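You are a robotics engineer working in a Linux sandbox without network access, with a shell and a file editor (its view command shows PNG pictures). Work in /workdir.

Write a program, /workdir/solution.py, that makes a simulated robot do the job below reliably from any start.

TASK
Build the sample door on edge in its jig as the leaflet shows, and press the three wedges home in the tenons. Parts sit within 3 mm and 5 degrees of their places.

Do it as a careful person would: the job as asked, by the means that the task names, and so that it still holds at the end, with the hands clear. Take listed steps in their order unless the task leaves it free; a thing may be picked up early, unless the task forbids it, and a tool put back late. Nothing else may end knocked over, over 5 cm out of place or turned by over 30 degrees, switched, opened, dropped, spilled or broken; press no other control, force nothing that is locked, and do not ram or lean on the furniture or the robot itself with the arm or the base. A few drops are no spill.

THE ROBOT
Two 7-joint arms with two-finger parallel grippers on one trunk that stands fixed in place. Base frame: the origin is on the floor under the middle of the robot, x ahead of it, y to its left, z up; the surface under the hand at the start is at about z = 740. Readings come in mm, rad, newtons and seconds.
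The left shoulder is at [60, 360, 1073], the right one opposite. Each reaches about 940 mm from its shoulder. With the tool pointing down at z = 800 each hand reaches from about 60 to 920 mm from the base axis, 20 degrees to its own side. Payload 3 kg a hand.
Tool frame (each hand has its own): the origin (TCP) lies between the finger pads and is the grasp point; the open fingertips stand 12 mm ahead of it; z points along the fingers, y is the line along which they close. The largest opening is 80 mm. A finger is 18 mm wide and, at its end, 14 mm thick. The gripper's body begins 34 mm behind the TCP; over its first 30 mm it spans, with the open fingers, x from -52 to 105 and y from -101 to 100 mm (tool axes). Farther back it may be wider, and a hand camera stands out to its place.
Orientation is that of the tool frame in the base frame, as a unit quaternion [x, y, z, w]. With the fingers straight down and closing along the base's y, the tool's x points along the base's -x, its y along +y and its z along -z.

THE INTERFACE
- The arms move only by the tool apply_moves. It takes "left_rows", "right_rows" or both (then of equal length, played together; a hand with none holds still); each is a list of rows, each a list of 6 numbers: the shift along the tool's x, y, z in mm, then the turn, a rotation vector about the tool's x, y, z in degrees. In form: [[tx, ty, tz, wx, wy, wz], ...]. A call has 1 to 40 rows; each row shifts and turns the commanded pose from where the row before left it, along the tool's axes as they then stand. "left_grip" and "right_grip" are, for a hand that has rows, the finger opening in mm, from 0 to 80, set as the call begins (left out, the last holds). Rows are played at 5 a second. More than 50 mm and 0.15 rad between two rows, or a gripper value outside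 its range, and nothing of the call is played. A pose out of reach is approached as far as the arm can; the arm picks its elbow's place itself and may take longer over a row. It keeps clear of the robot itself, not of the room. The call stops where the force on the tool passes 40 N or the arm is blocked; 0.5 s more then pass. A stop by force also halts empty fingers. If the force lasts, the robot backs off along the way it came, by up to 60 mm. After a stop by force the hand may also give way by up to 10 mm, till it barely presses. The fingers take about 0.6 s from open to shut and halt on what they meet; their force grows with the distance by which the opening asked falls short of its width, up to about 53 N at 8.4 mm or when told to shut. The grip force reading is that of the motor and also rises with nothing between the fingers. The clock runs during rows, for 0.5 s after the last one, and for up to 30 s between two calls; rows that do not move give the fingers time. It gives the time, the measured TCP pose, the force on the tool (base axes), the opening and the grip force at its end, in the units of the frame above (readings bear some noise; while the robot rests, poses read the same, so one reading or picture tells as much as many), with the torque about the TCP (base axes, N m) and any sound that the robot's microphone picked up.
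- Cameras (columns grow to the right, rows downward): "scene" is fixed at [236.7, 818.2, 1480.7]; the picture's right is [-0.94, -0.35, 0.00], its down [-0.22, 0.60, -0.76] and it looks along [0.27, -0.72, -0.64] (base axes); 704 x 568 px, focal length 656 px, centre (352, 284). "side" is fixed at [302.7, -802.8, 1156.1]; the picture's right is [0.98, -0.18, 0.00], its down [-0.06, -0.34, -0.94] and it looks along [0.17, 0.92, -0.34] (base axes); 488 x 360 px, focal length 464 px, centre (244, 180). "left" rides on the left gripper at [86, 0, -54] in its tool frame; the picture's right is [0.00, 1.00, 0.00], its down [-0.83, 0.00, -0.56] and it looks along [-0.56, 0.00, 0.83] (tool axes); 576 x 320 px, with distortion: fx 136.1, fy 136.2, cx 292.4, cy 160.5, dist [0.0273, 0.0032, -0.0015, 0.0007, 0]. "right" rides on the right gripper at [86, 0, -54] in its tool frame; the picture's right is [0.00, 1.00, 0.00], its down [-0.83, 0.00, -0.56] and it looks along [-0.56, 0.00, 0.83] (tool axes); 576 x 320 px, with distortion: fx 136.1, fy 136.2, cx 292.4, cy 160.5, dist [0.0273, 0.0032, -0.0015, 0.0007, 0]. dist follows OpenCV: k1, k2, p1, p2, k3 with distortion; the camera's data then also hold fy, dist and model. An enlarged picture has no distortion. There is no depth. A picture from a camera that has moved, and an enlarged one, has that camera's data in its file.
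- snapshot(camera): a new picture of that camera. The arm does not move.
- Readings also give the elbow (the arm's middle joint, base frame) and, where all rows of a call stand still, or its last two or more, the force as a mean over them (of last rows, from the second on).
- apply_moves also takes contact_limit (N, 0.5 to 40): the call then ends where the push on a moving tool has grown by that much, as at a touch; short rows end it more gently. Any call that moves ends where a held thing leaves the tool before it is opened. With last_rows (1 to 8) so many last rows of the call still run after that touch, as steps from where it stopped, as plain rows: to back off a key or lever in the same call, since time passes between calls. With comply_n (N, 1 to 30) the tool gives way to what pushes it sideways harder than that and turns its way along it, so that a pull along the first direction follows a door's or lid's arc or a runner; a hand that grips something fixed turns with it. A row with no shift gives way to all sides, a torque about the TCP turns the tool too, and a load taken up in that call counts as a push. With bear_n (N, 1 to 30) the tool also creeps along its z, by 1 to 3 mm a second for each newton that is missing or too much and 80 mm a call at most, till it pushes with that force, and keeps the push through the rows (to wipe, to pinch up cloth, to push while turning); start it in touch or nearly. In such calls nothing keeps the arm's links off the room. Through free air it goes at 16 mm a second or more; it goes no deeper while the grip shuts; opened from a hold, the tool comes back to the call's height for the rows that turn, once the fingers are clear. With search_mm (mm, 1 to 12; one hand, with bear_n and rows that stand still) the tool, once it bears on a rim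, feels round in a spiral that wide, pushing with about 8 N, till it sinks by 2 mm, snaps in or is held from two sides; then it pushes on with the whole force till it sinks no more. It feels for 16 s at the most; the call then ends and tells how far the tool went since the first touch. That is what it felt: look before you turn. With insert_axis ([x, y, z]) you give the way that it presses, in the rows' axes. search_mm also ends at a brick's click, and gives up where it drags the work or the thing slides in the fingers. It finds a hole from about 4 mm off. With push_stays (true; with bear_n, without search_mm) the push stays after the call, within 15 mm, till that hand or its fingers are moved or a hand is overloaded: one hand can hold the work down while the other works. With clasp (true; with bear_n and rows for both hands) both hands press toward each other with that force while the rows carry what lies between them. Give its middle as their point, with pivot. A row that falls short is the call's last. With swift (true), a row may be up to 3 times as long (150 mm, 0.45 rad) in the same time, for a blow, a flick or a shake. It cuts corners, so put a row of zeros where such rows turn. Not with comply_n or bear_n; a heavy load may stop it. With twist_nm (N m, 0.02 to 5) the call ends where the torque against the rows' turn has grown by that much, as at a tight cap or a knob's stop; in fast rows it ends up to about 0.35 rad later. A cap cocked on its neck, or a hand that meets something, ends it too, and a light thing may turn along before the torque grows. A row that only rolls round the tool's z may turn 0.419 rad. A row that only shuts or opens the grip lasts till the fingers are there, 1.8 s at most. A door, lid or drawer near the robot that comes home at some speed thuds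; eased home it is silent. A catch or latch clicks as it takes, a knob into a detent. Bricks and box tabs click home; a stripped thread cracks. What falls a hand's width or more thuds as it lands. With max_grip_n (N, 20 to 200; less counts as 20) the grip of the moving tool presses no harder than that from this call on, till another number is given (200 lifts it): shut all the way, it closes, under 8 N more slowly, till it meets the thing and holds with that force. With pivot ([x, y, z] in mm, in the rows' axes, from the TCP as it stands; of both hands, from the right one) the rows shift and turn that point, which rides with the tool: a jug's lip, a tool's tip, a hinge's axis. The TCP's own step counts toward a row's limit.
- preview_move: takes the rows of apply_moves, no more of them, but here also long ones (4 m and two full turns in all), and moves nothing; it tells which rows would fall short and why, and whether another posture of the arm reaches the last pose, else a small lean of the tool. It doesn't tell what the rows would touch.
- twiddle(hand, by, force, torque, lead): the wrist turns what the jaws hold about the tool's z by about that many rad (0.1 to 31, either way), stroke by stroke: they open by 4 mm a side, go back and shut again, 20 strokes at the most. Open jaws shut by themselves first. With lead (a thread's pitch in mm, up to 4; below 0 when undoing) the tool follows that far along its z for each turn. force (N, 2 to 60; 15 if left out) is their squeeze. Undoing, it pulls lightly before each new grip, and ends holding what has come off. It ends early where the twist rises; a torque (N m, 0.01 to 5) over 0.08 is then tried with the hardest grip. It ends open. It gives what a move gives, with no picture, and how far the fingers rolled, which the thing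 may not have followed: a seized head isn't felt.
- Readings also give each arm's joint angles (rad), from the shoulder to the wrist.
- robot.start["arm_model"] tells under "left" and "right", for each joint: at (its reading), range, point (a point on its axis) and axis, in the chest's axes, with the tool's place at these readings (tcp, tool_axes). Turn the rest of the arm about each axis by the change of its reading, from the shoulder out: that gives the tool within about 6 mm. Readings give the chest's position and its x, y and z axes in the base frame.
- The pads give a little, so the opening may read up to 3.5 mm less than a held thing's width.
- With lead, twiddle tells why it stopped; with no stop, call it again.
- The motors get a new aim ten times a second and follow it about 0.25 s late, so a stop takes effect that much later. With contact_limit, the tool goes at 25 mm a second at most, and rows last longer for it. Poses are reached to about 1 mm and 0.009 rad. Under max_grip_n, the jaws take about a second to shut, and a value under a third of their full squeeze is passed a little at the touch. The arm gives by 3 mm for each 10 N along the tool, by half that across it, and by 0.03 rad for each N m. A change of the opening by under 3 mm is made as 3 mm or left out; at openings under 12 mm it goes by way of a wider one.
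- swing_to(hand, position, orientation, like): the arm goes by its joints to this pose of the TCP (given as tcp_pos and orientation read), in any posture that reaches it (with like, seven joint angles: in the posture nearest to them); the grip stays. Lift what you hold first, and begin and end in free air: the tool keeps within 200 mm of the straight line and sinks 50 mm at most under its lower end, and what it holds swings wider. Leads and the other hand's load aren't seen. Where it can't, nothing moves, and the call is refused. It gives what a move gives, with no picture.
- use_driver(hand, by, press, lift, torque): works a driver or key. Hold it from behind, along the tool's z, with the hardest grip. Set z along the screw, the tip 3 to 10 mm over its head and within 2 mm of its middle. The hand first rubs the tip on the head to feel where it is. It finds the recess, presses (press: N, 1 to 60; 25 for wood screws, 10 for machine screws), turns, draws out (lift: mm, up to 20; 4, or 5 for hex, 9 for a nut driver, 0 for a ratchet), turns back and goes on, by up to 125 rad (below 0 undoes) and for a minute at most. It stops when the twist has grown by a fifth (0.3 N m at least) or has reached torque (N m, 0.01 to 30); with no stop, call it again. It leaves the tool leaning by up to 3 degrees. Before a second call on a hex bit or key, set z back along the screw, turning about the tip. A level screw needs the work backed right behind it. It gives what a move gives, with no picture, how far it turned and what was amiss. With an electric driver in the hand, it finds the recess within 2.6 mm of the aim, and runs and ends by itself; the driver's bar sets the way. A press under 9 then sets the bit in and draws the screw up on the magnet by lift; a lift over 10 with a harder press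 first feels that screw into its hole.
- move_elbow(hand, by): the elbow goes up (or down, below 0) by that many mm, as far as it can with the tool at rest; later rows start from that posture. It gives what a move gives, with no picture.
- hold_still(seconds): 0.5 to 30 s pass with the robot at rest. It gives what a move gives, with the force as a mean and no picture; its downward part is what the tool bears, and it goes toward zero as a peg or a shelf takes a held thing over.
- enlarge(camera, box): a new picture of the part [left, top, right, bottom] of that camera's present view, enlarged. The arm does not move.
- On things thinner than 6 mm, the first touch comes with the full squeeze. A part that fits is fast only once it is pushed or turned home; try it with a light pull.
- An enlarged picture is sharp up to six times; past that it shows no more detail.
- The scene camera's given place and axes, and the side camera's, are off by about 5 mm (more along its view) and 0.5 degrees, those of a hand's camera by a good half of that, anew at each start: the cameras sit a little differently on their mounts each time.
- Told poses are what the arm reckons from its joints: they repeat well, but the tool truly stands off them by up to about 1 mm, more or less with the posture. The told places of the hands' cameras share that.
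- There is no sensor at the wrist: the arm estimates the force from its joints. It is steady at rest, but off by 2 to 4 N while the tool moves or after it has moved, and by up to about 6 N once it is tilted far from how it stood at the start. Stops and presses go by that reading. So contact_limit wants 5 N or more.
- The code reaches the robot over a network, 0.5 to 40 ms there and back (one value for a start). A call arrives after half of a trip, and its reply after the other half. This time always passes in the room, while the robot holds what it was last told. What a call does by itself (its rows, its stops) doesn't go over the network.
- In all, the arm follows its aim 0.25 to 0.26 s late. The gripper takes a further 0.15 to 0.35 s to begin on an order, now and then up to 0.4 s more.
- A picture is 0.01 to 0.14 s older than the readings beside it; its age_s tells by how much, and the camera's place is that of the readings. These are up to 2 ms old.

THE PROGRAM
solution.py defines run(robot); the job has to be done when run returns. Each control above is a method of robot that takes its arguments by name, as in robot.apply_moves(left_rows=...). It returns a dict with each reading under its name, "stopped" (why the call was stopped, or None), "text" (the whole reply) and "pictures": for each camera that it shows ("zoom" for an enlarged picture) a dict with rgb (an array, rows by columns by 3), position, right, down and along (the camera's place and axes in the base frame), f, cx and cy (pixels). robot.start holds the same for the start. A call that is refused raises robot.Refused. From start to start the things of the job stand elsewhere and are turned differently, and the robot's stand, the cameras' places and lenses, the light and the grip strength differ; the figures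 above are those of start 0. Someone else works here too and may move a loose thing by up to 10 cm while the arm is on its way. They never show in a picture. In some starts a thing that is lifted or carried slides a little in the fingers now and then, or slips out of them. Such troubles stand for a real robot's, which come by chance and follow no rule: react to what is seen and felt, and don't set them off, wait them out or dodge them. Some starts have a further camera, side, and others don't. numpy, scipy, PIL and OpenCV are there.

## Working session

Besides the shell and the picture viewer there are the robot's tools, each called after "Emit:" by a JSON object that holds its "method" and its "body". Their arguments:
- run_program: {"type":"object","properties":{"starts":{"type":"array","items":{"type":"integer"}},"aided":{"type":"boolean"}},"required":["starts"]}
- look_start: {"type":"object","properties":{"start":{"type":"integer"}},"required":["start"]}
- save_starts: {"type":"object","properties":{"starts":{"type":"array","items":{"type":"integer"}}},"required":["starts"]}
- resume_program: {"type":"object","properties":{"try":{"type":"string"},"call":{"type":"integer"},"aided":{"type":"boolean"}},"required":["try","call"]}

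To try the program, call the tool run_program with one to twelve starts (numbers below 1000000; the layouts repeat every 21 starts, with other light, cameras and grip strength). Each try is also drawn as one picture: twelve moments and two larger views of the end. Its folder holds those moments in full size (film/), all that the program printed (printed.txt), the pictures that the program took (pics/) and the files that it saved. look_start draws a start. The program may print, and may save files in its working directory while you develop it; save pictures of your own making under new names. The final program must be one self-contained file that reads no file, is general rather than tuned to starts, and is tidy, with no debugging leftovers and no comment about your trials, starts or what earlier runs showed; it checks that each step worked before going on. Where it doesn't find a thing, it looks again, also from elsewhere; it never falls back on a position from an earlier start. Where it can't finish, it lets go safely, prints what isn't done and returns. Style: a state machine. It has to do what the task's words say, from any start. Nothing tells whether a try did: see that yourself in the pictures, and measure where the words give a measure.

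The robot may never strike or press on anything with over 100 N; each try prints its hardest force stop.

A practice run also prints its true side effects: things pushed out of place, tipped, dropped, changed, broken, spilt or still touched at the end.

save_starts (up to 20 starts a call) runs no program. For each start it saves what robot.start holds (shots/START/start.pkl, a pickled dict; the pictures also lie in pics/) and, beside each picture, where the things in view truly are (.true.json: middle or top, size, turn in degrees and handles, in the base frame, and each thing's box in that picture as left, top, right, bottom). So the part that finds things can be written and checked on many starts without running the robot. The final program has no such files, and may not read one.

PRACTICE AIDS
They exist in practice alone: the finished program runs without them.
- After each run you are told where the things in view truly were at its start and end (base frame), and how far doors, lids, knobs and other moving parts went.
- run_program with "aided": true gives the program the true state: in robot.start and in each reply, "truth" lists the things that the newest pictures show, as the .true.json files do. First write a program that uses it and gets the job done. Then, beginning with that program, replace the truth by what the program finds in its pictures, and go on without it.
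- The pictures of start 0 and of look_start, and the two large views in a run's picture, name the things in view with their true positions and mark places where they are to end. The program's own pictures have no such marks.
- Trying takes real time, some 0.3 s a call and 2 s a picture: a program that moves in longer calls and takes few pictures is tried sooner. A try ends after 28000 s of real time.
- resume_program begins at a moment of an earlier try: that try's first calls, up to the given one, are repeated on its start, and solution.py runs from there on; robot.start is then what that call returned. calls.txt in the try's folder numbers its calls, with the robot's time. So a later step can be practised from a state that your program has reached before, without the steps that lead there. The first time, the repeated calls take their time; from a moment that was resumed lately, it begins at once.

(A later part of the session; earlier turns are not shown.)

```bash
cd /workdir && cat src/70_hands*
```

```text
# ---------------------------------------------------------------- taking, passing on and setting down

ROLLS = (-18, -12, -6, 6, 12, 18)
STAND_OFF = 60.0
EASY = 3.5      # the highest cost of a grasp that is taken without making room first

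# How a part may be set down: on a face if the hold allows it, else with an end first or on edge.
FLAT = [(turn(axis, angle), 0) for axis in (X, Y) for angle in (90, -90)]
ASLANT = [(turn(axis, angle), 20 + abs(abs(angle) - 90) / 5) for slant in (15, 30, 50) for axis in (X, Y)
          for angle in (90 + slant, 90 - slant, slant - 90, -slant - 90)]
ON_EDGE = [(np.eye(4), 20), (turn(X, 180), 20)]
RESTS = {"stile": [(np.eye(4), 0), (turn(X, 90), 3), (turn(X, -90), 3), (turn(X, 180), 6)],
         "rail": FLAT + ASLANT, "board": FLAT[:2] + ON_EDGE + ASLANT, "wedge": FLAT + ON_EDGE + ASLANT}


class Pick:
    """A way for one arm to take one thing."""

    def __init__(self, cost, arm, thing, grasp, opening):
        self.cost, self.arm, self.thing, self.grasp, self.opening = cost, arm, thing, grasp, opening


class Hands(Cell):
    def pick_costs(self, arm, thing, grasps, extra=()):
        obstacles = np.vstack([self.room_for(arm, [thing]), *extra])
        costs, openings = free_grasps(thing.pose, grasps, obstacles)
        tools = thing.pose @ grasps.poses
        costs = arm.reach_costs(tools, costs, obstacles)
        before = offset(tools, -STAND_OFF * way_in(tools))
        return np.where(np.isfinite(arm.reach_costs(before, costs, obstacles)), costs, np.inf), openings

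    def plan_pick(self, thing, onward=None, extra=()):
        """The best way to take the thing, or None.  onward(arm, grasps) gives the cost of what follows."""
        best, chance = None, np.random.default_rng(len(thing.attempts))
        for rolls in ((0,), ROLLS):
            grasps = grasps_of(thing.name, rolls)
            for arm in self.arms:
                costs, openings = self.pick_costs(arm, thing, grasps, extra)
                free = np.flatnonzero(np.isfinite(costs))
                if len(free):
                    totals = costs[free] + (onward(arm, grasps[free]) if onward else 0)
                    totals += thing.attempts.count(arm.name) * (0.5 + 2 * chance.random(len(free)))
                    i = free[totals.argmin()]
                    if best is None or totals.min() < best[0]:
                        best = totals.min(), Pick(costs[i], arm, thing, grasps[i], openings[i])
            if best and best[1].cost < 2.5:
                break

    def covered(self, thing, others):
        """True if one of the others lies on the thing."""
        others = [other.boxes() for other in others if other is not thing]
        lifted = moved_boxes(raised(np.tile(thing.pose, (3, 1, 1)), (4, 10, 20)), thing.shape.boxes)
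        return bool(others) and least_gaps(lifted, np.vstack(others)).min() < -1.5

    def confirm(self, arm, thing):
        """Look at the thing from close by and put its pose right.  Asks less of one that was found here again."""
        views = self.close_look(arm, [thing], arm.tool[:3, 3] + 60 * arm.tool[:3, 2], 190, 0.45)
        value, pose = look_for(views, thing, [thing.pose, levelled(thing.pose)], self.all_but(thing))
        note(f"confirm {thing.name} q {value:.2f} moved {np.round(apart(thing.pose, pose), 1)}", views=views, things=[Thing(thing.name, thing.shape, pose)])
        if value < 0.48 - 0.06 * min(len(thing.attempts), 4):
            raise Lost(f"the {thing.name} is not where it was")
        thing.pose = pose

    def close_on(self, arm, thing, tool, way, grasp):
        """Feel the way in, shut the fingers and check the width of what they hold."""
        start, near = arm.tool, offset(tool, -35 * way)
        if self.follow(arm, between(start, near, 8, 2) + between(near, tool, 8, 2), contact_limit=8):
            self.straight(arm, start)
            raise Lost(f"the fingers met something beside the {thing.name}")
        self.set_grip(arm, 0)
        if not grasp.widths - 11 < arm.opening < grasp.widths + 2.5 or arm.opening < 3:
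            self.set_grip(arm, min(80, max(arm.opening, grasp.widths) + 8))
            self.straight(arm, start)
            raise Lost(f"the fingers did not get the {thing.name}")
        grip = inverse(arm.tool) @ thing.pose @ grasp.poses @ inverse(grasp.holds)
        arm.held, arm.grip = thing, offset(grip, (inverse(grasp.holds)[1, 3] - grip[1, 3]) * Y)

    def lift(self, arm, height=70.0):
        """Take the hand up or back into the open, by the freest of a few straight ways."""
        start, obstacles = arm.tool, self.obstacles(arm)
        ways = [Z, -way_in(start), -start[:3, 2]] + [unit(Z + 0.4 * turn(Z, yaw)[:3, 0]) for yaw in range(0, 360, 45)]

        def freedom(option):
            way, length = option
            tools = np.array([offset(start, way * distance) for distance in (8, 20, 40, height, length)])
            if not arm.solve(tools[-1], arm.joints)[1][0]:
                return -np.inf
            gaps = arm.gaps(tools, obstacles, None, arm.load())
            return np.minimum(gaps[:4], 3).sum() + min(gaps[4], 16) / 8 + way[2] - length / 100

        way, length = max(itertools.product(ways, (height, height + 50)), key=freedom)
        stopped = self.straight(arm, offset(start, 20 * way), 10, contact_limit=15)
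        stopped = stopped or self.straight(arm, offset(start, length * way))
        if stopped:
            raise Lost(f"the {arm.name} hand was stopped as it rose: {stopped}")

    def take_up(self, pick):
        """Take a thing and lift it.  False if the hand does not get there or turns out to have no room."""
        arm, thing = pick.arm, pick.thing
        tool = thing.pose @ pick.grasp.poses
        if not self.approach(arm, thing, offset(tool, -STAND_OFF * way_in(tool)), pick.opening):
            return False
        tool = thing.pose @ pick.grasp.poses
        if arm.gaps(tool, self.obstacles(arm, [thing]))[0] < -0.3:
            return False
        self.close_on(arm, thing, tool, way_in(tool), pick.grasp)
        self.lift(arm)
        self.measure_grip(arm)
        thing.attempts = []
        return True

    def approach(self, arm, thing, tool, opening):
        self.park(self.other(arm))
        self.set_grip(arm, opening)
        thing.attempts.append(arm.name)
        if not self.try_travel(arm, tool):
            return False
        self.confirm(arm, thing)
        return True

    def measure_grip(self, arm, views=None):
        """Find how the held part lies in the fingers, also after it has slid."""
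        thing = arm.held
        views = views or self.close_look(arm, [thing], arm.tool[:3, 3], 200)
        value, pose = in_fingers(views, thing, arm.tool, self.all_but(thing))
        note(f"grip {thing.name} q {value:.2f} opening {arm.opening} change {to_twist(inverse(arm.tool) @ pose @ inverse(arm.grip)) * [1, 1, 1, 57, 57, 57]}", views=views, things=[Thing(thing.name, thing.shape.outline, pose)])
        if value < 0.3:
            raise Trouble(f"the {thing.name} cannot be made out in the fingers")
        thing.pose, arm.grip = pose, inverse(arm.tool) @ pose

    def let_go(self, arm):
        """Open the fingers as far as there is room, so that nothing clings to them, and take the hand away."""
        thing, arm.held = arm.held, None
        obstacles, way = self.obstacles(arm, [thing]), way_in(arm.tool)
        tools = np.array([offset(arm.tool, -distance * way) for distance in (0, 20, 40, STAND_OFF)])
        openings = np.minimum(arm.opening + np.array([40, 30, 20, 12, 8]), 80)
        gaps = np.array([arm.gaps(tools, obstacles, opening).min() for opening in openings])
        self.set_grip(arm, openings[np.argmax(gaps > min(gaps.max() - 0.2, 2))])
        stopped = self.straight(arm, tools[-1], 12)
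        if stopped:
            raise Lost(f"the {arm.name} hand caught on its way back: {stopped}")

    # -- from hand to hand

    def meeting_places(self, holder, others, costs):
        """Tool poses for the holder, best first, at which the free hand should reach one of the others."""
        partner, chance, count = self.other(holder), np.random.default_rng(0), 30000
        parts = np.tile(np.eye(4), (count, 1, 1))
        parts[:, :3, :3] = Rotation.random(count, random_state=0).as_matrix()
        parts[:, :3, 3] = (chance.uniform((-170, -200, 110), (0, 200, 360), (count, 3))
                           + (self.bench[0, 3], 0, BENCH_HEIGHT))
        parts[:len(others)] = holder.held.pose
        which = np.arange(count) % len(others)
        tools = {holder: parts @ inverse(holder.grip), partner: parts @ others[which]}
        total = costs[which] + (parts[:, 2, 3] - BENCH_HEIGHT) / 250
        guess = total.copy()
        for arm, tool in tools.items():
            wrist = tool[:, :3, 3] - 215 * tool[:, :3, 2]
            guess += (np.linalg.norm(tool[:, :3, 2] - unit((0.3, -0.6 * arm.side, -0.7)), axis=1) ** 2
                      + ((np.linalg.norm(wrist - arm.pivots[0], axis=1) - 520) / 170) ** 2)
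        guess[:len(others)] = -1
        kept, joints = np.argsort(guess)[:900], {}
        total = total[kept]
        for arm in self.arms:
            joints[arm], strain = arm.postures(tools[arm][kept])
            total += strain + 0.4 * np.abs(joints[arm] - arm.joints).max(1)
        room = np.vstack([self.room(), holder.base_box(), partner.base_box()])
        for k in np.argsort(total)[:min(250, np.isfinite(total).sum())]:
            mine, theirs = tools[holder][kept[k]], tools[partner][kept[k]]
            held = holder.boxes(mine, joints[holder][k])
            if (holder.gaps(mine, room, None, holder.load(), joints[holder][k])[0] > 45
                    and holder.gaps(along_z(mine, -STAND_OFF), room)[0] > 20
                    and partner.gaps(theirs, room, None, None, joints[partner][k])[0] > 30
                    and box_gaps(partner.link_boxes(joints[partner][k])[0], held).min() > 45
                    and partner.gaps(theirs, held[-4:])[0] > 45):
                note(f"meet cost {total[k]:.1f} at {parts[kept[k], :3, 3]} stay {kept[k] < len(others)}")
                yield mine

    def meet(self, holder, others, costs):
        """Bring the held part to where the free hand reaches one of the other tool poses, given in the part's frame.

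        Both hands go there; returns the index of the pose.
        """
        partner = self.other(holder)
        for tool in itertools.islice(self.meeting_places(holder, others, costs), 12):
            if apart(tool, holder.tool)[0] > 1:
                if holder.gaps(tool, partner.boxes(), None, holder.load(), holder.postures(tool)[0])[0] < 30:
                    self.park(partner)
                if not self.try_travel(holder, tool):
                    continue
            tools, obstacles = holder.held.pose @ others, self.obstacles(partner)
            joints, strain = partner.postures(tools)
            total = costs + strain + 0.4 * np.abs(joints - partner.joints).max(1)
            total[partner.gaps(tools, obstacles, None, None, joints) < 10] = np.inf
            total[partner.gaps(tools, self.room(), None, None, joints) < 20] = np.inf
            for i in np.argsort(total)[:3]:
                if total[i] < costs.min() + 5 and self.try_travel(partner, tools[i]):
                    return i
        raise Trouble("the hands find no place to meet")

    @staticmethod
    def beside(hold, width, grasps):
        """The gap between a hand that holds a part and another that comes to each of the grasps."""
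        stages = ((0, 0), (0, 20), (30, 20), (60, 20))
        holding = np.vstack([moved_boxes(along_z(hold, -back), hand_boxes(width + play)) for back, play in stages])
        return np.min([least_gaps(moved_boxes(along_z(grasps.holds, -back), hand_boxes(grasps.widths + play)), holding, 25)
                       for back, play in stages], axis=0)

    def pass_on(self, giver, grasps, costs):
        """Hand the held part to the other hand, which takes it with one of the cheapest of these grasps."""
        taker, thing = self.other(giver), giver.held
        best = np.argsort(costs)[:min(6, (costs < costs.min() + 1.5).sum())]
        self.set_grip(taker, min(80, grasps.widths[best].max() + 22))
        grasp = grasps[best[self.meet(giver, along_z(grasps.holds[best], -STAND_OFF), costs[best])]]
        self.set_grip(taker, min(80, grasp.widths + 22))
        views = self.close_look(taker, [thing], thing.pose[:3, 3], 200, 0.4, 2)
        poses = [thing.pose @ shift(*slide * thing.shape.length_axis) for slide in (0, -6, 6, -12, 12)]
        value, pose = look_for(views, thing, poses, self.all_but(thing))
        note(f"pass_on q {value:.2f} moved {np.round(apart(pose, thing.pose), 1)}", views=views, things=[Thing(thing.name, thing.shape, pose)])
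        if value < 0.35:
            self.measure_grip(giver)
            return
        tool = pose @ grasp.holds
        if taker.gaps(tool, giver.boxes())[0] < 1:
            thing.pose, giver.grip = pose, inverse(giver.tool) @ pose
            return
        self.close_on(taker, Thing(thing.name, thing.shape, pose), tool, tool[:3, 2], grasp)
        taker.held, giver.held = thing, None
        self.set_grip(giver, min(80, giver.opening + 20))
        if self.straight(giver, along_z(giver.tool, -STAND_OFF - 20), 12):
            raise Trouble(f"the {giver.name} hand caught on the {thing.name}")
        self.park(giver)
        self.measure_grip(taker)

    def identify(self, holder):
        """Tell a held rail's kind, and which way its groove faces, from a look at each narrow side."""
        thing, looker, grooved = holder.held, self.other(holder), []
        hand = moved_boxes(inverse(holder.grip), hand_boxes(holder.opening))
        for side in (1, -1):
            strip = np.array([(19 * side, 0, z) for z in range(-65, 50, 10)])
            poses, hidden = [], []
            for rise, aside, roll in itertools.product((-40, 0, 40), (-20, 0, 20), range(0, 360, 60)):
                pose = (shift(18 * side, 0, -10) @ turn(Z, aside + 90 * (1 - side)) @ turn(Y, rise - 90) @ turn(Z, roll)
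                        @ shift(z=-190) @ shift(*-looker.mount[:3, 3]))
                eye = (pose @ looker.mount)[:3, 3]
                if least_gaps(moved_boxes(pose[None], hand_boxes(looker.opening)), hand)[0] > 30:
                    poses.append(pose)
                    hidden.append(np.isfinite(rays_into_boxes(eye, unit(strip - eye), hand)).mean())
            self.meet(holder, np.array(poses), 5 * np.array(hidden))
            views = self.close_look(looker, [thing], thing.pose[:3, 3], 200, 0.3, 1)
            grooved.append(groove_darkness(views, thing, side) > 0.25)
        if not any(grooved):
            raise Trouble("no groove is seen on the rail")
        thing.name = "lock rail" if all(grooved) else "end rail"
        thing.shape, thing.sure = SHAPES[thing.name], True
        if not grooved[0]:
            holder.grip = holder.grip @ turn(Z, 180)
            thing.pose = holder.tool @ holder.grip

    # -- making room

    def easy_grasps(self, thing):
        """The cheapest grasp from straight above for each place along the part and each way round."""
        grasps = grasps_of(thing.name)
        tips, bottom = along_z(thing.pose @ grasps.poses, 12), moved(thing.pose, thing.shape.corners)[:, 2].min()
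        upright = np.flatnonzero((tips[:, 2, 2] < -0.97) & (tips[:, 2, 3] > bottom + 1))
        grasps = grasps[upright[np.argsort(grasps.costs[upright])]]
        kinds = np.column_stack([grasps.poses[:, :3, 3] @ thing.shape.length_axis, grasps.poses[:, :3, 0]])
        return grasps[np.sort(np.unique(kinds.round(), axis=0, return_index=True)[1])]

    def ease(self, poses, grasps, obstacles):
        """For each pose of a part, the room (up to 12 mm) that its freest grasp has, less where it is hard to reach."""
        tools = (poses[:, None] @ grasps.poses).reshape(-1, 4, 4)
        boxes = moved_boxes(tools, np.tile(hand_boxes(grasps.widths + 16), (len(poses), 1, 1)))
        lowest = obstacles[:, 2] < BENCH_HEIGHT
        room = np.minimum(least_gaps(boxes, obstacles[~lowest], 12), least_gaps(boxes, obstacles[lowest], 12) * 10)
        reach = np.min([np.abs(np.linalg.norm((tools[:, :3, 3] - arm.pivots[0])[:, :2], axis=1) - 550)
                        for arm in self.arms], axis=0)
        return (room - np.maximum(reach - 190, 0) / 4).reshape(len(poses), -1).max(1, initial=-99)

    def on_bench(self, points, margin):
        local = moved(inverse(self.bench), points)[..., :2]
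        return ((local > np.maximum(BENCH_TOP[0], WORK_AREA[0])[:2] + margin)
                & (local < BENCH_TOP[-1, :2] - margin)).all(-1)

    def slides(self, thing, top):
        """The moves about its top that bring a lying part to more room, best first, with nothing in their way."""
        obstacles, lifted = self.room([thing]), raised(thing.pose, 2.5)
        sideways = (0, -12, 12, -30, 30, -55, 55, -85, 85, -120, 120, -170, 170, -230, 230)
        moves = np.array([shift(*(top + (x, y, 0))) @ turn(Z, yaw) @ shift(*-top)
                          for x, y, yaw in itertools.product(range(-120, 121, 6), sideways, range(-48, 49, 6))])
        moves = moves[self.on_bench((moves @ thing.pose)[:, :3, 3], 45)
                      & (least_gaps(thing.boxes(moves @ lifted), obstacles, 5) > 1.5)]
        if not len(moves):
            return moves
        least = min(box_gaps(thing.boxes(lifted), obstacles).min(), 2) - 0.5
        paths = np.array([between(lifted, move @ lifted, 1e9, 1e9, 8) for move in moves]).reshape(-1, 4, 4)
        moves = moves[least_gaps(thing.boxes(paths), obstacles, 5).reshape(-1, 8).min(1) > least]
        poses = np.concatenate([moves @ thing.pose, thing.pose[None]])
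        ease = self.ease(poses, self.easy_grasps(thing), obstacles)
        sizes = np.array([np.dot(apart(pose, thing.pose), (1, 1.5)) for pose in poses])
        gain = (ease - ease[-1] - sizes / 25)[:-1]
        return moves[np.argsort(-gain)[:(gain > 0).sum()]]

    def plan_drag(self, thing, needed):
        """A way to slide a lying part, by the fingertips on its back, to where a grasp costs no more than needed."""
        box = thing.boxes()[0]
        axes, along = box[6:].reshape(3, 3), thing.pose[:3, :3] @ thing.shape.length_axis
        if np.abs(axes[2]).max() < 0.99 or abs(along[2]) > 0.1:
            return None
        top, along = box[:3] + Z * (np.abs(axes[2]) @ box[3:6]), unit(along * (1, 1, 0))
        opening = float(np.clip(2 * box[3:6].max() - 45, 0, 75))
        presses = [frame(np.column_stack([np.cross(along, -Z), along, -Z]), top) @ turn(Z, yaw) @ turn(Y, tilt)
                   @ shift(9 * np.sign(tilt), 0, -12) for tilt in (0, -15, 15, -30, 30) for yaw in (0, 180)]
        pose, tried = thing.pose, []
        for move in self.slides(thing, top)[:60]:
            if len(tried) > 5 or any(sum(apart(move @ pose, other)) < 14 for other in tried):
                continue
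            options = [(np.inf, None, None)]
            for arm, press in itertools.product(self.arms, presses):
                tools = np.array([raised(press, STAND_OFF), press, *between(press, move @ press, 1e9, 1e9, 4)])
                room = self.room_for(arm, [thing])
                if arm.gaps(tools, room, opening).min() > 3:
                    cost = arm.reach_costs(tools, 4 * (1 + tools[:, 2, 2]), room).max()
                    options.append((cost + thing.attempts.count(arm.name), arm, press))
            cost, arm, press = min(options, key=first)
            if np.isfinite(cost):
                tried.append(move @ pose)
                thing.pose = move @ pose
                pick, thing.pose = self.plan_pick(thing), pose
                if (pick.cost if pick else np.inf) <= needed:
                    note(f"drag {thing.name} by {(move @ pose - pose)[:3, 3]} {apart(move, np.eye(4))[1]:.0f} deg {arm.name} cost {cost:.1f} then {pick and pick.cost}")
                    return arm, thing, inverse(pose) @ press, opening, move @ pose
        return None

    def drag(self, arm, thing, press, opening, goal):
        if not self.approach(arm, thing, raised(thing.pose @ press, STAND_OFF), opening):
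            return
        self.straight(arm, raised(thing.pose @ press, 12))
        if self.straight(arm, raised(thing.pose @ press, -9), 3, contact_limit=5):
            end = goal @ press
            end[2, 3] = arm.tool[2, 3]
            self.straight(arm, end, 7, bear_n=7, insert_axis=(-arm.tool[2, :3]).tolist())
            thing.pose = goal
        self.lift(arm, 50)

    def plan_parking(self, arm, extra=(), shunned=()):
        """A tool pose that sets the held part down, or None.

        It can be taken from there again although the extra boxes stand, and lies well off the shunned things.
        """
        thing, obstacles = arm.held, self.room_for(arm)
        spots = [moved(self.bench, (x, y, 0)) for x in range(-215, 320, 25) for y in range(-480, 450, 30)]
        best = (np.inf, None)
        for face, penalty in RESTS[family(thing.name)]:
            if penalty >= best[0]:
                break
            face = raised(face, -moved(face, thing.shape.corners)[:, 2].min())
            if (face @ inverse(arm.grip))[2, 2] > -0.2:
                continue
            turns = np.array([turn(Z, yaw) @ face for yaw in range(0, 360, 15)])
            poses = offset(np.tile(turns, (len(spots), 1, 1)), np.repeat(spots, len(turns), 0))
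            poses = poses[self.on_bench(posed_points(poses, thing.shape.corners), 8).all(1)]
            clear = least_gaps(thing.boxes(poses), obstacles[obstacles[:, 2] > BENCH_HEIGHT], 30)
            poses, clear = poses[clear > 12], clear[clear > 12]
            costs = penalty + np.linalg.norm(poses[:, :3, 3] - thing.pose[:3, 3], axis=1) / 300 + (30 - clear) / 12
            for other in shunned:
                if other is not thing and len(poses):
                    costs += (115 - least_gaps(thing.boxes(poses), other.boxes(), 115)) / 15
            poses, costs = poses[np.argsort(costs)[:1500]], np.sort(costs)[:1500]
            grasps = self.easy_grasps(Thing(thing.name, thing.shape, face))
            again = grasps[np.flatnonzero(np.linalg.norm(grasps.poses[:, :3, 3], axis=1) < 50)[:12]]
            if len(again.poses) and len(poses):
                costs += np.where(self.ease(poses, again, np.vstack([self.room(), *extra])) > 7, 0, 15)
            tools = poses @ inverse(arm.grip)
            costs += np.where(arm.gaps(tools, obstacles, min(80, arm.opening + 14)) > 0.3, 0, np.inf)
            costs += np.degrees(np.arccos(np.clip((tools[:, :3, 0] @ arm.tool[:3, 0]), -1, 1))) / 150
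            costs = arm.reach_costs(tools, costs, obstacles)
            if len(costs) and costs.min() < best[0]:
                best = costs.min(), tools[costs.argmin()]
        return best[1]

    def set_down(self, arm, tool):
        self.park(self.other(arm))
        self.travel(arm, raised(tool, 45))
        self.straight(arm, raised(tool, 12))
        self.lower(arm, 15)

    def lower(self, arm, depth):
        """Go down until the held part touches, and let it go."""
        self.straight(arm, raised(arm.tool, -depth), 4, contact_limit=6)
        self.let_go(arm)
```

```bash
cd /workdir && cat src/80_door* src/90_job*
```

```text
# ---------------------------------------------------------------- fitting the parts into the door

STILE_TOP = JIG_FLOOR + 2 * STILE_HALF
TENON_TOP = STILE_TOP - SHOULDER_LOW + RAIL_HALF
DOOR_TOP = STILE_TOP - SHOULDER_LOW + SHOULDER_HIGH + 2 * STILE_HALF

# A part goes in tilted, so that one long edge of it dips under the rim, and is slid against the far
# wall before it is set upright.  Height of the rim over the bench, half width at that edge, tilt
# (degrees), where the edge starts and ends across the door, how deep it dips.
ENTRIES = {"hinge stile": (26.0, 11.0, 8.0, -2.5, 1.2, 3.3), "rail": (STILE_TOP, 4.5, 15.0, -2.3, 2.0, 2.5),
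           "board": (TENON_TOP, 4.5, 0.0, 0.0, 0.0, 2.0), "lock stile": (TENON_TOP, SLOT, 20.0, 3.5, -2.0, 2.2),
           "wedge": (DOOR_TOP, 4.3, 12.0, -1.5, 1.3, 2.0)}


class Seat:
    """A place in the door, in the jig's frame, and the thing that sits there."""

    def __init__(self, name, x, z, base=None, turned=False):
        self.name, self.base = name, base
        self.fill(None)
        self.place, self.spin = shift(x, 0, z), turn(Z, 180 * turned)
        self.entry = ENTRIES.get(name) or ENTRIES[family(name)]
        self.bottom = SHAPES[name].low[2]
        self.depth = self.entry[0] - z - self.bottom
        self.play = 0.7 if name == "hinge stile" else 1.3      # step along the door between attempts

    def fill(self, thing):
        self.thing, self.snapped, self.checks, self.settled = thing, False, 0, False

    def takes(self, thing):
        return thing.name == self.name if thing.sure else family(thing.name) == family(self.name)

    def pose(self, jig, across=0.0, height=0.0, tilt=0.0):
        """The seated pose, or one that is shifted and tilted about the leading edge."""
        door = self.base.thing.pose @ inverse(self.base.place) if self.base and self.base.thing else jig
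        edge = shift(0, self.entry[1], self.bottom)
        return door @ self.place @ shift(0, across, height) @ edge @ turn(X, -tilt) @ inverse(edge) @ self.spin

    def rise(self, jig, pose):
        """How far the higher end of a thing in that pose is above its place."""
        ends = np.outer((-1, 1), SHAPES[self.name].high * X)
        return (moved(pose, ends) - moved(self.pose(jig), ends))[:, 2].max()

    def hover(self, jig):
        """Over the rim; a stile waits to one side, where it does not hide the door from the camera."""
        return self.pose(jig, 30 if family(self.name) == "stile" else self.entry[3], self.depth + 12, self.entry[2])

    def way_in(self, jig):
        _, _, tilt, start, end, dip = self.entry
        steps = [(start, -12, tilt), (start, -4, tilt), (start, dip, tilt), (start, dip, tilt)]
        if tilt:
            steps += [((start + end) / 2, dip, tilt), (end, dip, tilt), (end, dip + 0.4, tilt)]
            steps += [(end, dip + 0.4 + 2 * t, tilt * (1 - t)) for t in np.linspace(0, 1, 7)[1:]]
            steps += [(end, dip + 3.5, 0), (0, dip + 3.5, 0)]
        return [self.pose(jig, across, self.depth - depth, angle) for across, depth, angle in steps]


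def leaflet_steps():
    """The seats, step by step as the leaflet shows them."""
    hinge = Seat("hinge stile", 0, JIG_FLOOR + STILE_HALF)
    lock, rail = Seat("lock stile", 0, DOOR_TOP - STILE_HALF, hinge), STILE_TOP - SHOULDER_LOW
    rails = [Seat("end rail", -PITCH, rail, hinge), Seat("lock rail", 0, rail, hinge),
             Seat("end rail", PITCH, rail, hinge, True)]
    boards = [[Seat(colour + " board", x, STILE_TOP - GROOVE + BOARD_HALF * (2 * row + 1), hinge)
               for x in (PITCH / 2, -PITCH / 2)] for row, colour in enumerate(("red", "white", "red"))]
    wedges = [Seat("wedge", x, TENON_TOP - FORK_DEPTH + WEDGE_HALF, lock) for x in (0, PITCH, -PITCH)]
    return [[hinge], rails, *boards, [lock], wedges]


class Fitter(Hands):
    def __init__(self, robot):
        super().__init__(robot)
        self.steps = leaflet_steps()
        self.seats = [seat for step in self.steps for seat in step]

    @property
    def jig(self):
        return self.thing("jig").pose

    def built(self):
        return [seat.thing for seat in self.seats if seat.thing]

    def seat_costs(self, arm, seat, holds, widths):
        """For tool poses in the part's frame: the cost of fitting it so, which way round, and the height to let go at."""
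        obstacles, symmetries = self.room_for(arm), SHAPES[seat.name].symmetries
        costs, drops = np.full((2, len(symmetries), len(holds)), np.inf)
        board = family(seat.name) == "board"
        heights, needed = ([135, 110, *range(84, -1, -6)], 3.0) if board else ([24, 12, 0], 0.3)
        for k, symmetry in enumerate(symmetries):
            tools = seat.pose(self.jig) @ symmetry @ holds
            left = np.flatnonzero((tools[:, 2, 2] < -0.45) & (tools[:, 2, 3] > seat.pose(self.jig)[2, 3] - 4)
                                  & ((widths < 20) | (not board)))
            if not len(left):
                continue
            hand, room = hand_boxes(widths[left] + 8), np.full(len(tools), -1.0)
            free = np.min([least_gaps(moved_boxes(pose @ symmetry @ holds[left], hand), obstacles, 5)
                           for pose in (seat.hover(self.jig), seat.way_in(self.jig)[2])], axis=0) > 0.5
            for height in [h for h in heights if h < seat.depth]:
                gaps = least_gaps(moved_boxes(raised(tools[left[free]], height), hand[free]), obstacles, 5)
                free[free] = gaps > needed
                drops[k, left[free]], room[left[free]] = height, gaps[gaps > needed]
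            cost = (3 * (1 + tools[:, 2, 2]) + 3 * np.abs(tools[:, :3, 1] @ self.jig[:3, 0]) + drops[k] / 25
                    + np.maximum(4 - room, 0) / 4)
            cost[drops[k] > (85 if board else 0)] = np.inf
            costs[k] = arm.reach_costs(raised(tools, np.minimum(drops[k], 100)), cost, obstacles)
        best, each = costs.argmin(0), np.arange(len(holds))
        return costs[best, each], best, drops[best, each]

    def seat_grasps(self, arm, name, seats):
        """The square grasps that let the arm fit the part into one of the seats, with all their costs."""
        grasps = grasps_of(name)
        costs = grasps.costs + np.min([self.seat_costs(arm, seat, grasps.holds, grasps.widths)[0] for seat in seats], axis=0)
        if family(name) == "rail":
            costs += 1.5 * (grasps.widths > 10)
        return grasps[np.isfinite(costs)], costs[np.isfinite(costs)]

    def line_up(self, arm, seat):
        """Look at the held part and the door together.  Returns the arm's error there."""
        references, kind = [self.thing("jig"), *self.built()], family(seat.name)
        rim = moved(seat.pose(self.jig), (0, 0, seat.depth + seat.bottom))
        views = self.close_look(arm, [arm.held, *references], rim, 150 if kind == "stile" else 100, 0.25, 4)
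        error = self.arm_error(views, references)
        if kind == "rail":
            views += self.close_look(arm, [arm.held], arm.tool[:3, 3], 50, 0.3, 1)
        self.measure_grip(arm, views)
        note(f"line_up {seat.name} {seat.place[0, 3]} {arm.name} error {to_twist(inverse(arm.tool) @ error @ arm.tool) * [1, 1, 1, 57, 57, 57]}", views=views, things=references)
        return error

    def snap_heard(self):
        return "snap" in self.sounds or "click" in self.sounds

    def enter(self, seat, thing):
        """Take the thing to be in its seat until a look shows otherwise."""
        seat.fill(thing)
        seat.snapped, thing.pose, thing.loose = self.snap_heard(), seat.pose(self.jig), False

    def sink(self, arm, seat, goal, drop):
        """Lower the part that has entered its seat, and press a wedge.  True if it goes deep enough."""
        self.straight(arm, raised(goal, 0 if drop else -6), 5, contact_limit=18)
        note(f"  lowered drop {drop} at {to_twist(inverse(goal) @ arm.tool) * [1, 1, 1, 57, 57, 57]} force {arm.force}")
        short = arm.tool[2, 3] - goal[2, 3]
        if seat.name != "wedge":
            return short < 6
        if short < 10 and not self.snap_heard():
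            self.follow(arm, [arm.tool] * 10, bear_n=30, insert_axis=(-arm.tool[2, :3]).tolist())
            note(f"  pressed at {to_twist(inverse(goal) @ arm.tool) * [1, 1, 1, 57, 57, 57]} force {arm.force}")
        return short < 10 or self.snap_heard()

    def insert(self, arm, seat):
        """Bring the held part into its seat and let it go.  False if the hold does not allow that."""
        thing, self.sounds = arm.held, ""
        self.park(self.other(arm))
        for attempt, along in enumerate((0.0, 0.0, 0.0, 1.0, -1.0, 2.0, -2.0)):
            costs, which, drops = self.seat_costs(arm, seat, inverse(arm.grip)[None], np.array([arm.opening]))
            if not np.isfinite(costs[0]):
                return False
            symmetry, hover = thing.shape.symmetries[which[0]], seat.hover(self.jig)
            if attempt == 0 or apart(thing.pose, hover @ symmetry)[1] > 45:
                self.travel(arm, raised(hover, 35) @ symmetry @ inverse(arm.grip))
            self.straight(arm, hover @ symmetry @ inverse(arm.grip))
            before = arm.grip
            error = offset(self.line_up(arm, seat), self.jig[:3, 0] * along * seat.play)
            if max(apart(before, arm.grip)) > 4:
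                continue
            hold = symmetry @ inverse(arm.grip)
            way = [error @ pose @ hold for pose in seat.way_in(self.jig)]
            stopped = self.follow(arm, between(arm.tool, way[0], 12, 3) + way[1:])
            note(f"  entered {attempt} {stopped} at {to_twist(inverse(way[-1] @ inverse(hold) @ inverse(symmetry)) @ arm.tool @ inverse(hold) @ inverse(symmetry)) * [1, 1, 1, 57, 57, 57]} force {arm.force}")
            if not stopped and self.sink(arm, seat, error @ seat.pose(self.jig, 0, drops[0]) @ hold, drops[0]):
                self.enter(seat, thing)
                self.let_go(arm)
                return True
            if self.straight(arm, raised(arm.tool, way[0][2, 3] - arm.tool[2, 3]), 6):
                raise Trouble(f"the {thing.name} is stuck")
        raise Trouble(f"the {thing.name} does not go in")

    def press_down(self, seat, pose):
        """Push the seat's thing, which is in that pose, down with the shut fingertips; a stile at its higher end."""
        shape, self.sounds = seat.thing.shape, ""
        spots = moved(pose, [(x, 0, shape.high[2]) for x in ((-95, 95) if family(seat.name) == "stile" else (0,))])
        tools = np.array([frame(self.jig[:3, :3], spots[spots[:, 2].argmax()]) @ turn(Z, yaw) @ DOWN @ turn(Y, tilt)
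                          @ shift(9 * np.sign(tilt), 0, -12) for yaw in range(0, 360, 90) for tilt in (0, -15, 15)])
        options = []
        for arm in self.arms:
            room = self.room_for(arm, [seat.thing])
            costs = np.where(arm.gaps(raised(tools, -4), room, 0) > 1.5, 40 * (1 + tools[:, 2, 2]), np.inf)
            options += [(cost, arm, tool, room) for cost, tool in zip(arm.reach_costs(tools, costs, room), tools)]
        cost, arm, tool, room = min(options, key=first)
        if np.isfinite(cost):
            above = raised(tool, self.jig[2, 3] + max(TENON_TOP + 55, tool[2, 3] - self.jig[2, 3] + 25) - tool[2, 3])
            way = np.array(between(raised(tool, 6), raised(tool, -seat.rise(self.jig, pose) - 14), 1.5, 1))
            self.park(self.other(arm))
            self.set_grip(arm, 0)
            self.travel(arm, above)
            if not self.straight(arm, way[0], 10):
                self.follow(arm, way[arm.gaps(way, room) > 0.5], contact_limit=36 if seat.name == "wedge" else 20)
            note(f"  press {seat.name} {arm.name} at {to_twist(inverse(tool) @ arm.tool) * [1, 1, 1, 57, 57, 57]} force {arm.force}")
            seat.snapped |= self.snap_heard()
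            self.straight(arm, above, 12)

    def inspect(self, views, seat):
        """Whether the seat's thing is there (None if it is hidden), and its pose.  A new one may sit high."""
        thing, nominal, others = seat.thing, seat.pose(self.jig), self.all_but(seat.thing)
        value, pose = 1.0, nominal
        if not seat.settled:
            fits = [look_for(views, thing, [raised(nominal, height)], others, SEATED)
                    for height in np.arange(0, seat.depth, 4)]
            value, pose = max(fits, key=lambda pair: pair[0] - min(apart(pair[1], nominal)[0], 8) / 150)
            pose = pose if value > 0.25 else nominal
        share, count = coloured_share(views, Thing(thing.name, thing.shape, pose), others)
        note(f"{'check' if seat.settled and share > 0.7 else 'seen'} {seat.name} {seat.place[0, 3]} q {value:.2f} colour {share:.2f} {count} off {to_twist(inverse(nominal) @ pose) * [1, 1, 1, 57, 57, 57]}")
        return None if count < 5 else bool(share > 0.45 and value > 0.25), pose

    def view_door(self, arm, seat):
        """Pictures of the door's face from the robot's side that show the thing in this seat."""
        things = [self.thing("jig"), *self.built()]
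        wanted = moved(seat.pose(self.jig), seat.thing.shape.lattice(0))
        middle = (wanted.mean(0) + np.mean([thing.pose[:3, 3] for thing in things], axis=0)) / 2
        eyes = [(middle + self.jig[:3, :3] @ (x * arm.side, y, z), abs(x) / 40 + abs(y - z - 10) / 70)
                for x in (0, 50, 110) for y, z in ((240, 160), (210, 200), (170, 240), (120, 280))]
        if not self.aim(arm, middle, eyes, wanted):
            return []
        views = self.close_look(arm, things, middle, 230, 0.45, 4)
        fit(views, things[:2], station_priors(views), self.things, (3.0, 1.2))
        note("view_door", views=views, things=things)
        return views

# ---------------------------------------------------------------- the job as a state machine

class Job(Fitter):
    """Each state is a method that returns the name of the next state."""

    PATIENCE, STAMINA = 12, 70      # troubles and states allowed for one part

    def __init__(self, robot):
        super().__init__(robot)
        self.state, self.calibrated = "start", False
        self.arm, self.task = self.arms[0], None    # the arm at work and its plan
        self.open = []                              # the seats it works for; none while it clears the way
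        self.targets, self.stuck = [], []           # the parts to be taken next, and those that need more room
        self.passes = 0                             # detours since the held part was taken up

    def run(self):
        reached, troubles, states = 0, 0, 0
        while self.state != "finish":
            note(f"== {self.state}", job=self)
            try:
                self.state = getattr(self, self.state)()
            except Exception as trouble:
                print(f"Trouble in state {self.state}: {trouble}")
                note(f"TROUBLE {trouble}", trouble=trouble)
                self.state, troubles = "recover", troubles + 1
            states += 1
            if len(self.built()) > reached:
                reached, troubles, states = len(self.built()), 0, 0
            if troubles >= self.PATIENCE or states >= self.STAMINA:
                self.state = "finish"
        self.finish()

    def start(self):
        views = self.first_look() + self.survey(STATIONS[0])
        self.calibrate(views)
        self.calibrated = True
        self.take_stock(views)
        return "choose"

    def search(self):
        views = self.survey(STATIONS[0])
        fit(views, self.things[:len(FIXTURES)], station_priors(views), self.things, (4.0, 1.2))
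        leaflet, (pose, match) = self.thing("leaflet"), find_leaflet(views, self.bench)
        note(f"leaflet {match:.2f} moved {np.round(apart(pose, leaflet.pose), 1)}")
        if match > 0.65 and apart(pose, leaflet.pose)[0] > 12:
            leaflet.pose = pose
        self.take_stock(views)
        return "choose"

    def take_stock(self, views):
        """Find all parts anew; if some are missing, once more with pictures from other places."""
        if not self.find_parts(views):
            self.find_parts(views + self.survey(STATIONS[1]))

    def find_parts(self, views):
        tried = [thing for thing in self.things if thing.attempts]
        self.things = [thing for thing in self.things if not thing.loose]
        for seat in self.seats:
            if seat.thing and self.inspect(views, seat)[0] is False:
                self.things.remove(seat.thing)
                seat.fill(None)
        missing = [seat.name for seat in self.seats if not seat.thing]
        for stand, slots, names in (("board rack", RACK_SLOTS, ("red board", "white board")),
                                    ("wedge stand", WEDGE_SLOTS, ("wedge",))):
            for thing in in_slots(views, [self.thing(stand).pose @ slot for slot in slots], names, self.things):
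                if thing.name in missing:
                    missing.remove(thing.name)
                    self.add_loose(thing, tried)
        hulls = {}
        for kinds in (("hinge stile", "lock stile"), ("lock rail", "end rail"), ("red board",), ("white board",), ("wedge",)):
            colour = SHAPES[kinds[0]].colour
            while names := [name for name in kinds if name in missing]:
                if colour not in hulls:
                    hulls[colour] = Hull(views, colour, moved(self.bench, WORK_AREA), self.things)
                thing, value = pick_out(hulls[colour], kinds if "end rail" in kinds else names, self.things)
                note(f"found {thing and thing.name} {value:.2f} {thing and thing.pose[:3, 3]} {thing and thing.pose[2, :3]}")
                if value < 0.35:
                    break
                missing.remove(thing.name if thing.name in names else names[0])
                self.add_loose(thing, tried)
                hulls[colour].explain([thing], [thing])
        note(f"missing {missing}")
        return not missing

    def add_loose(self, thing, earlier):
        thing.loose = True
        self.things.append(thing)
        for other in earlier:
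            if apart(other.pose, thing.pose)[0] < 15:
                thing.attempts = other.attempts

    def finished_door(self):
        return [as_box(block(-165, 165, -18, 18, 0, TENON_TOP + 10), self.jig)]

    def in_the_way(self, thing):
        """True if the thing hinders the building, or the door would hinder taking it."""
        zone = np.array([as_box(block(-175, 175, -30, 30, 0, 300), self.jig),
                         as_box(block(-200, 200, -125, 125, 52, 300), self.jig)])
        if box_gaps(thing.boxes(), zone).min() < 0:
            return True
        if self.built() or thing.shape.colour != "wood":
            return False
        everything = self.things
        self.things = [other for other in everything if not other.loose or other.shape.colour != "wood"]
        pick = self.plan_pick(thing, None, self.finished_door())
        self.things = everything
        return pick is None or pick.cost > 2.7

    def choose(self):
        self.task = next((seat for seat in self.seats if seat.thing and not seat.settled), None)
        if self.task:
            return "check"
        step = next((step for step in self.steps if not all(seat.thing for seat in step)), None)
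        if step is None:
            return "finish"
        seats = [seat for seat in step if not seat.thing]
        wanted = [thing for thing in self.loose() if any(seat.takes(thing) for seat in seats)]
        if not wanted:
            raise Lost(f"no {seats[0].name} is found")
        hindering = [thing for thing in self.loose() if thing not in wanted and self.in_the_way(thing)]
        self.targets, self.open, self.stuck = hindering or wanted, [] if hindering else seats, []
        note(f"step {seats[0].name} hindering {[(thing.name, thing.pose[:2, 3].round()) for thing in hindering]}")
        self.task = self.best_pick(self.bare(self.targets), EASY, None if hindering else self.onward_costs(seats))
        return "fetch" if self.task else "make_room"

    def loose(self):
        return [thing for thing in self.things if thing.loose]

    def bare(self, things):
        return [thing for thing in things if not self.covered(thing, self.loose())]

    def best_pick(self, things, limit, onward=None):
        picks = [pick for pick in (self.plan_pick(thing, onward) for thing in things) if pick and pick.cost <= limit]
        return min(picks, key=lambda pick: pick.cost + len(pick.thing.attempts), default=None)

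    def make_room(self):
        """No target is easy to take: clear away what lies on or beside one, slide it, or take it as it is."""
        self.stuck = list(self.targets)
        for thing in self.stuck:
            self.stuck += [other for other in self.loose() if other not in self.stuck and self.covered(thing, [other])]
        bare, boxes = self.bare(self.stuck), np.vstack([thing.boxes() for thing in self.stuck])
        gaps = {thing: box_gaps(thing.boxes(), boxes, 110).min() for thing in self.bare(self.loose())
                if thing not in self.stuck and thing.shape.colour == "wood"}
        beside = sorted((thing for thing in gaps if gaps[thing] < 100), key=gaps.get)
        ways = (("fetch", [thing for thing in bare if thing not in self.targets], EASY),
                ("fetch", [thing for thing in beside if gaps[thing] < 20], EASY), ("slide", bare, EASY),
                ("fetch", beside, EASY), ("slide", bare, 2 * EASY), ("fetch", bare, np.inf),
                ("fetch", self.stuck, np.inf), ("slide", bare + beside, np.inf))
        for state, things, limit in ways:
            for thing in things:
                self.task = self.plan_drag(thing, limit) if state == "slide" else self.best_pick([thing], limit)
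                if self.task:
                    self.open = self.open if thing in self.targets else []
                    return state
        raise Trouble(f"the {self.targets[0].name} cannot be grasped")

    def onward_costs(self, seats):
        """A function that prices what follows a grasp: fitting the part at once, or passing it on first."""
        name = seats[0].name
        fitting = {arm: self.seat_grasps(arm, name, seats) for arm in self.arms}

        def onward(arm, grasps):
            costs = np.full(len(grasps.holds), 6.0)
            theirs, their_costs = fitting[self.other(arm)]
            for i in np.argsort(their_costs)[:4]:
                room = self.beside(theirs.holds[i], theirs.widths[i], grasps)
                costs = np.minimum(costs, np.where(room > 6, 2.0 + their_costs[i], np.inf))
            if family(name) == "rail":
                return costs
            return np.min([costs] + [self.seat_costs(arm, seat, grasps.holds, grasps.widths)[0] for seat in seats], axis=0)

        return onward

    def slide(self):
        self.drag(*self.task)
        return "choose"

    def fetch(self):
        self.arm, self.passes = self.task.arm, 0
        note(f"fetch {self.task.thing.name} at {self.task.thing.pose[:3, 3]} {self.arm.name} cost {self.task.cost:.1f} grasp {self.task.grasp.poses[:3, 3]} z {(self.task.thing.pose @ self.task.grasp.poses)[:3, 2]} width {self.task.grasp.widths} opening {self.task.opening}")
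        if not self.take_up(self.task):
            return "choose"
        return "deliver" if self.open else "put_aside"

    def put_aside(self):
        tool = self.plan_parking(self.arm, self.finished_door(), self.stuck)
        if tool is None:
            raise Trouble(f"there is no place for the {self.arm.held.name}")
        thing = self.arm.held
        self.set_down(self.arm, tool)
        return "choose" if self.passes == 0 and np.abs(thing.pose[2, :3]).max() > 0.995 else "search"

    def deliver(self):
        """Fit the held part at once if the hold allows it, else pass it to the other hand."""
        arm, thing = self.arm, self.arm.held
        if not thing.sure:
            self.identify(arm)
        seats, hold = [seat for seat in self.open if seat.takes(thing)], inverse(arm.grip)
        if not seats or self.passes > 4:
            return "put_aside"
        costs = [self.seat_costs(arm, seat, hold[None], np.array([arm.opening]))[0][0] for seat in seats]
        theirs, their_costs = self.seat_grasps(self.other(arm), thing.name, seats)
        their_costs += np.where(self.beside(hold, arm.opening, theirs) > 5, 0, np.inf)
        ours, our_costs = self.seat_grasps(arm, thing.name, seats)
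        options = [min(costs), 2 + their_costs.min(initial=np.inf), 4 + our_costs.min(initial=np.inf)]
        note(f"deliver {thing.name} {arm.name} options {np.round(options, 1)}")
        if not np.isfinite(options).any():
            return "put_aside"
        if np.argmin(options) == 0:
            self.task = seats[np.argmin(costs)]
            return "fit_in"
        if np.argmin(options) == 2:
            best, theirs = ours[our_costs.argmin()], grasps_of(thing.name)
            room = np.minimum(self.beside(hold, arm.opening, theirs), self.beside(best.holds, best.widths, theirs))
            their_costs = np.where(room > 3, theirs.costs + (25 - room) / 10, np.inf)
            if not np.isfinite(their_costs).any():
                return "put_aside"
        self.passes += 1
        self.pass_on(arm, theirs, their_costs)
        self.arm = next(each for each in self.arms if each.held)
        return "deliver"

    def fit_in(self):
        seat, thing = self.task, self.arm.held
        try:
            if self.insert(self.arm, seat):
                return "check"
        except Lost:
            if not self.arm.held and apart(thing.pose, seat.pose(self.jig))[0] < seat.depth + 30:
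                self.enter(seat, thing)
            raise
        self.passes += 1
        return "deliver"

    def check(self):
        """Look whether the newest part sits in its place, and the others still do."""
        seat, there = self.task, None
        seat.checks += 1
        for arm in (self.arm, self.other(self.arm)):
            if there is None:
                views = self.view_door(arm, seat)
                there, pose = self.inspect(views, seat)
        gone = [other.name for other in self.seats if other.thing and other is not seat
                and self.inspect(views, other)[0] is False] + [seat.name] * (there is False)
        if gone and seat.checks < 3:
            raise Lost(f"the {gone[0]} does not sit in its place")
        rise = seat.rise(self.jig, pose)
        if (rise > 2.5 or seat.name == "wedge" and not seat.snapped) and seat.checks < 4:
            self.task = seat, pose
            return "press"
        seat.settled = True
        if rise > 4.5 and family(seat.name) != "board":
            seat.thing.pose, seat.thing.loose = pose, True
            seat.fill(None)
        elif len(self.built()) == 1:
            seat.thing.pose = pose
        return "choose"

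    def press(self):
        self.press_down(*self.task)
        return "choose"

    def get_clear(self, arm):
        if arm.gaps(arm.tool, self.obstacles(arm), None, arm.load())[0] < 15:
            self.lift(arm, 50)

    def recover(self):
        """Carry on with a part that is still in a hand; else take stock again."""
        holder = next((arm for arm in self.arms if arm.held), None)
        self.passes += 2
        if holder and self.passes > 9:
            self.lower(holder, 300)
        for arm in sorted(self.arms, key=lambda arm: arm is holder):
            self.get_clear(arm)
        if not (holder and holder.held):
            return "search" if self.calibrated else "start"
        self.arm = holder
        if self.passes < 7:
            self.measure_grip(holder)
        return "deliver" if self.open and self.passes < 5 else "put_aside"

    def empty_hand(self, arm):
        if arm.held:
            tool = self.plan_parking(arm)
            if tool is not None:
                self.try_travel(arm, raised(tool, 45))
            self.lower(arm, 300)

    def finish(self):
        for action, arm in itertools.product((self.get_clear, self.empty_hand, self.park), self.arms):
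            try:
                action(arm)
            except (Trouble, self.robot.Refused) as trouble:
                print(f"Trouble at the end: {trouble}")
        undone = [seat.name for seat in self.seats if not seat.settled]
        print("Not done: " + ", ".join(undone) if undone else "The door is built and wedged.")


def run(robot):
    Job(robot).run()
```

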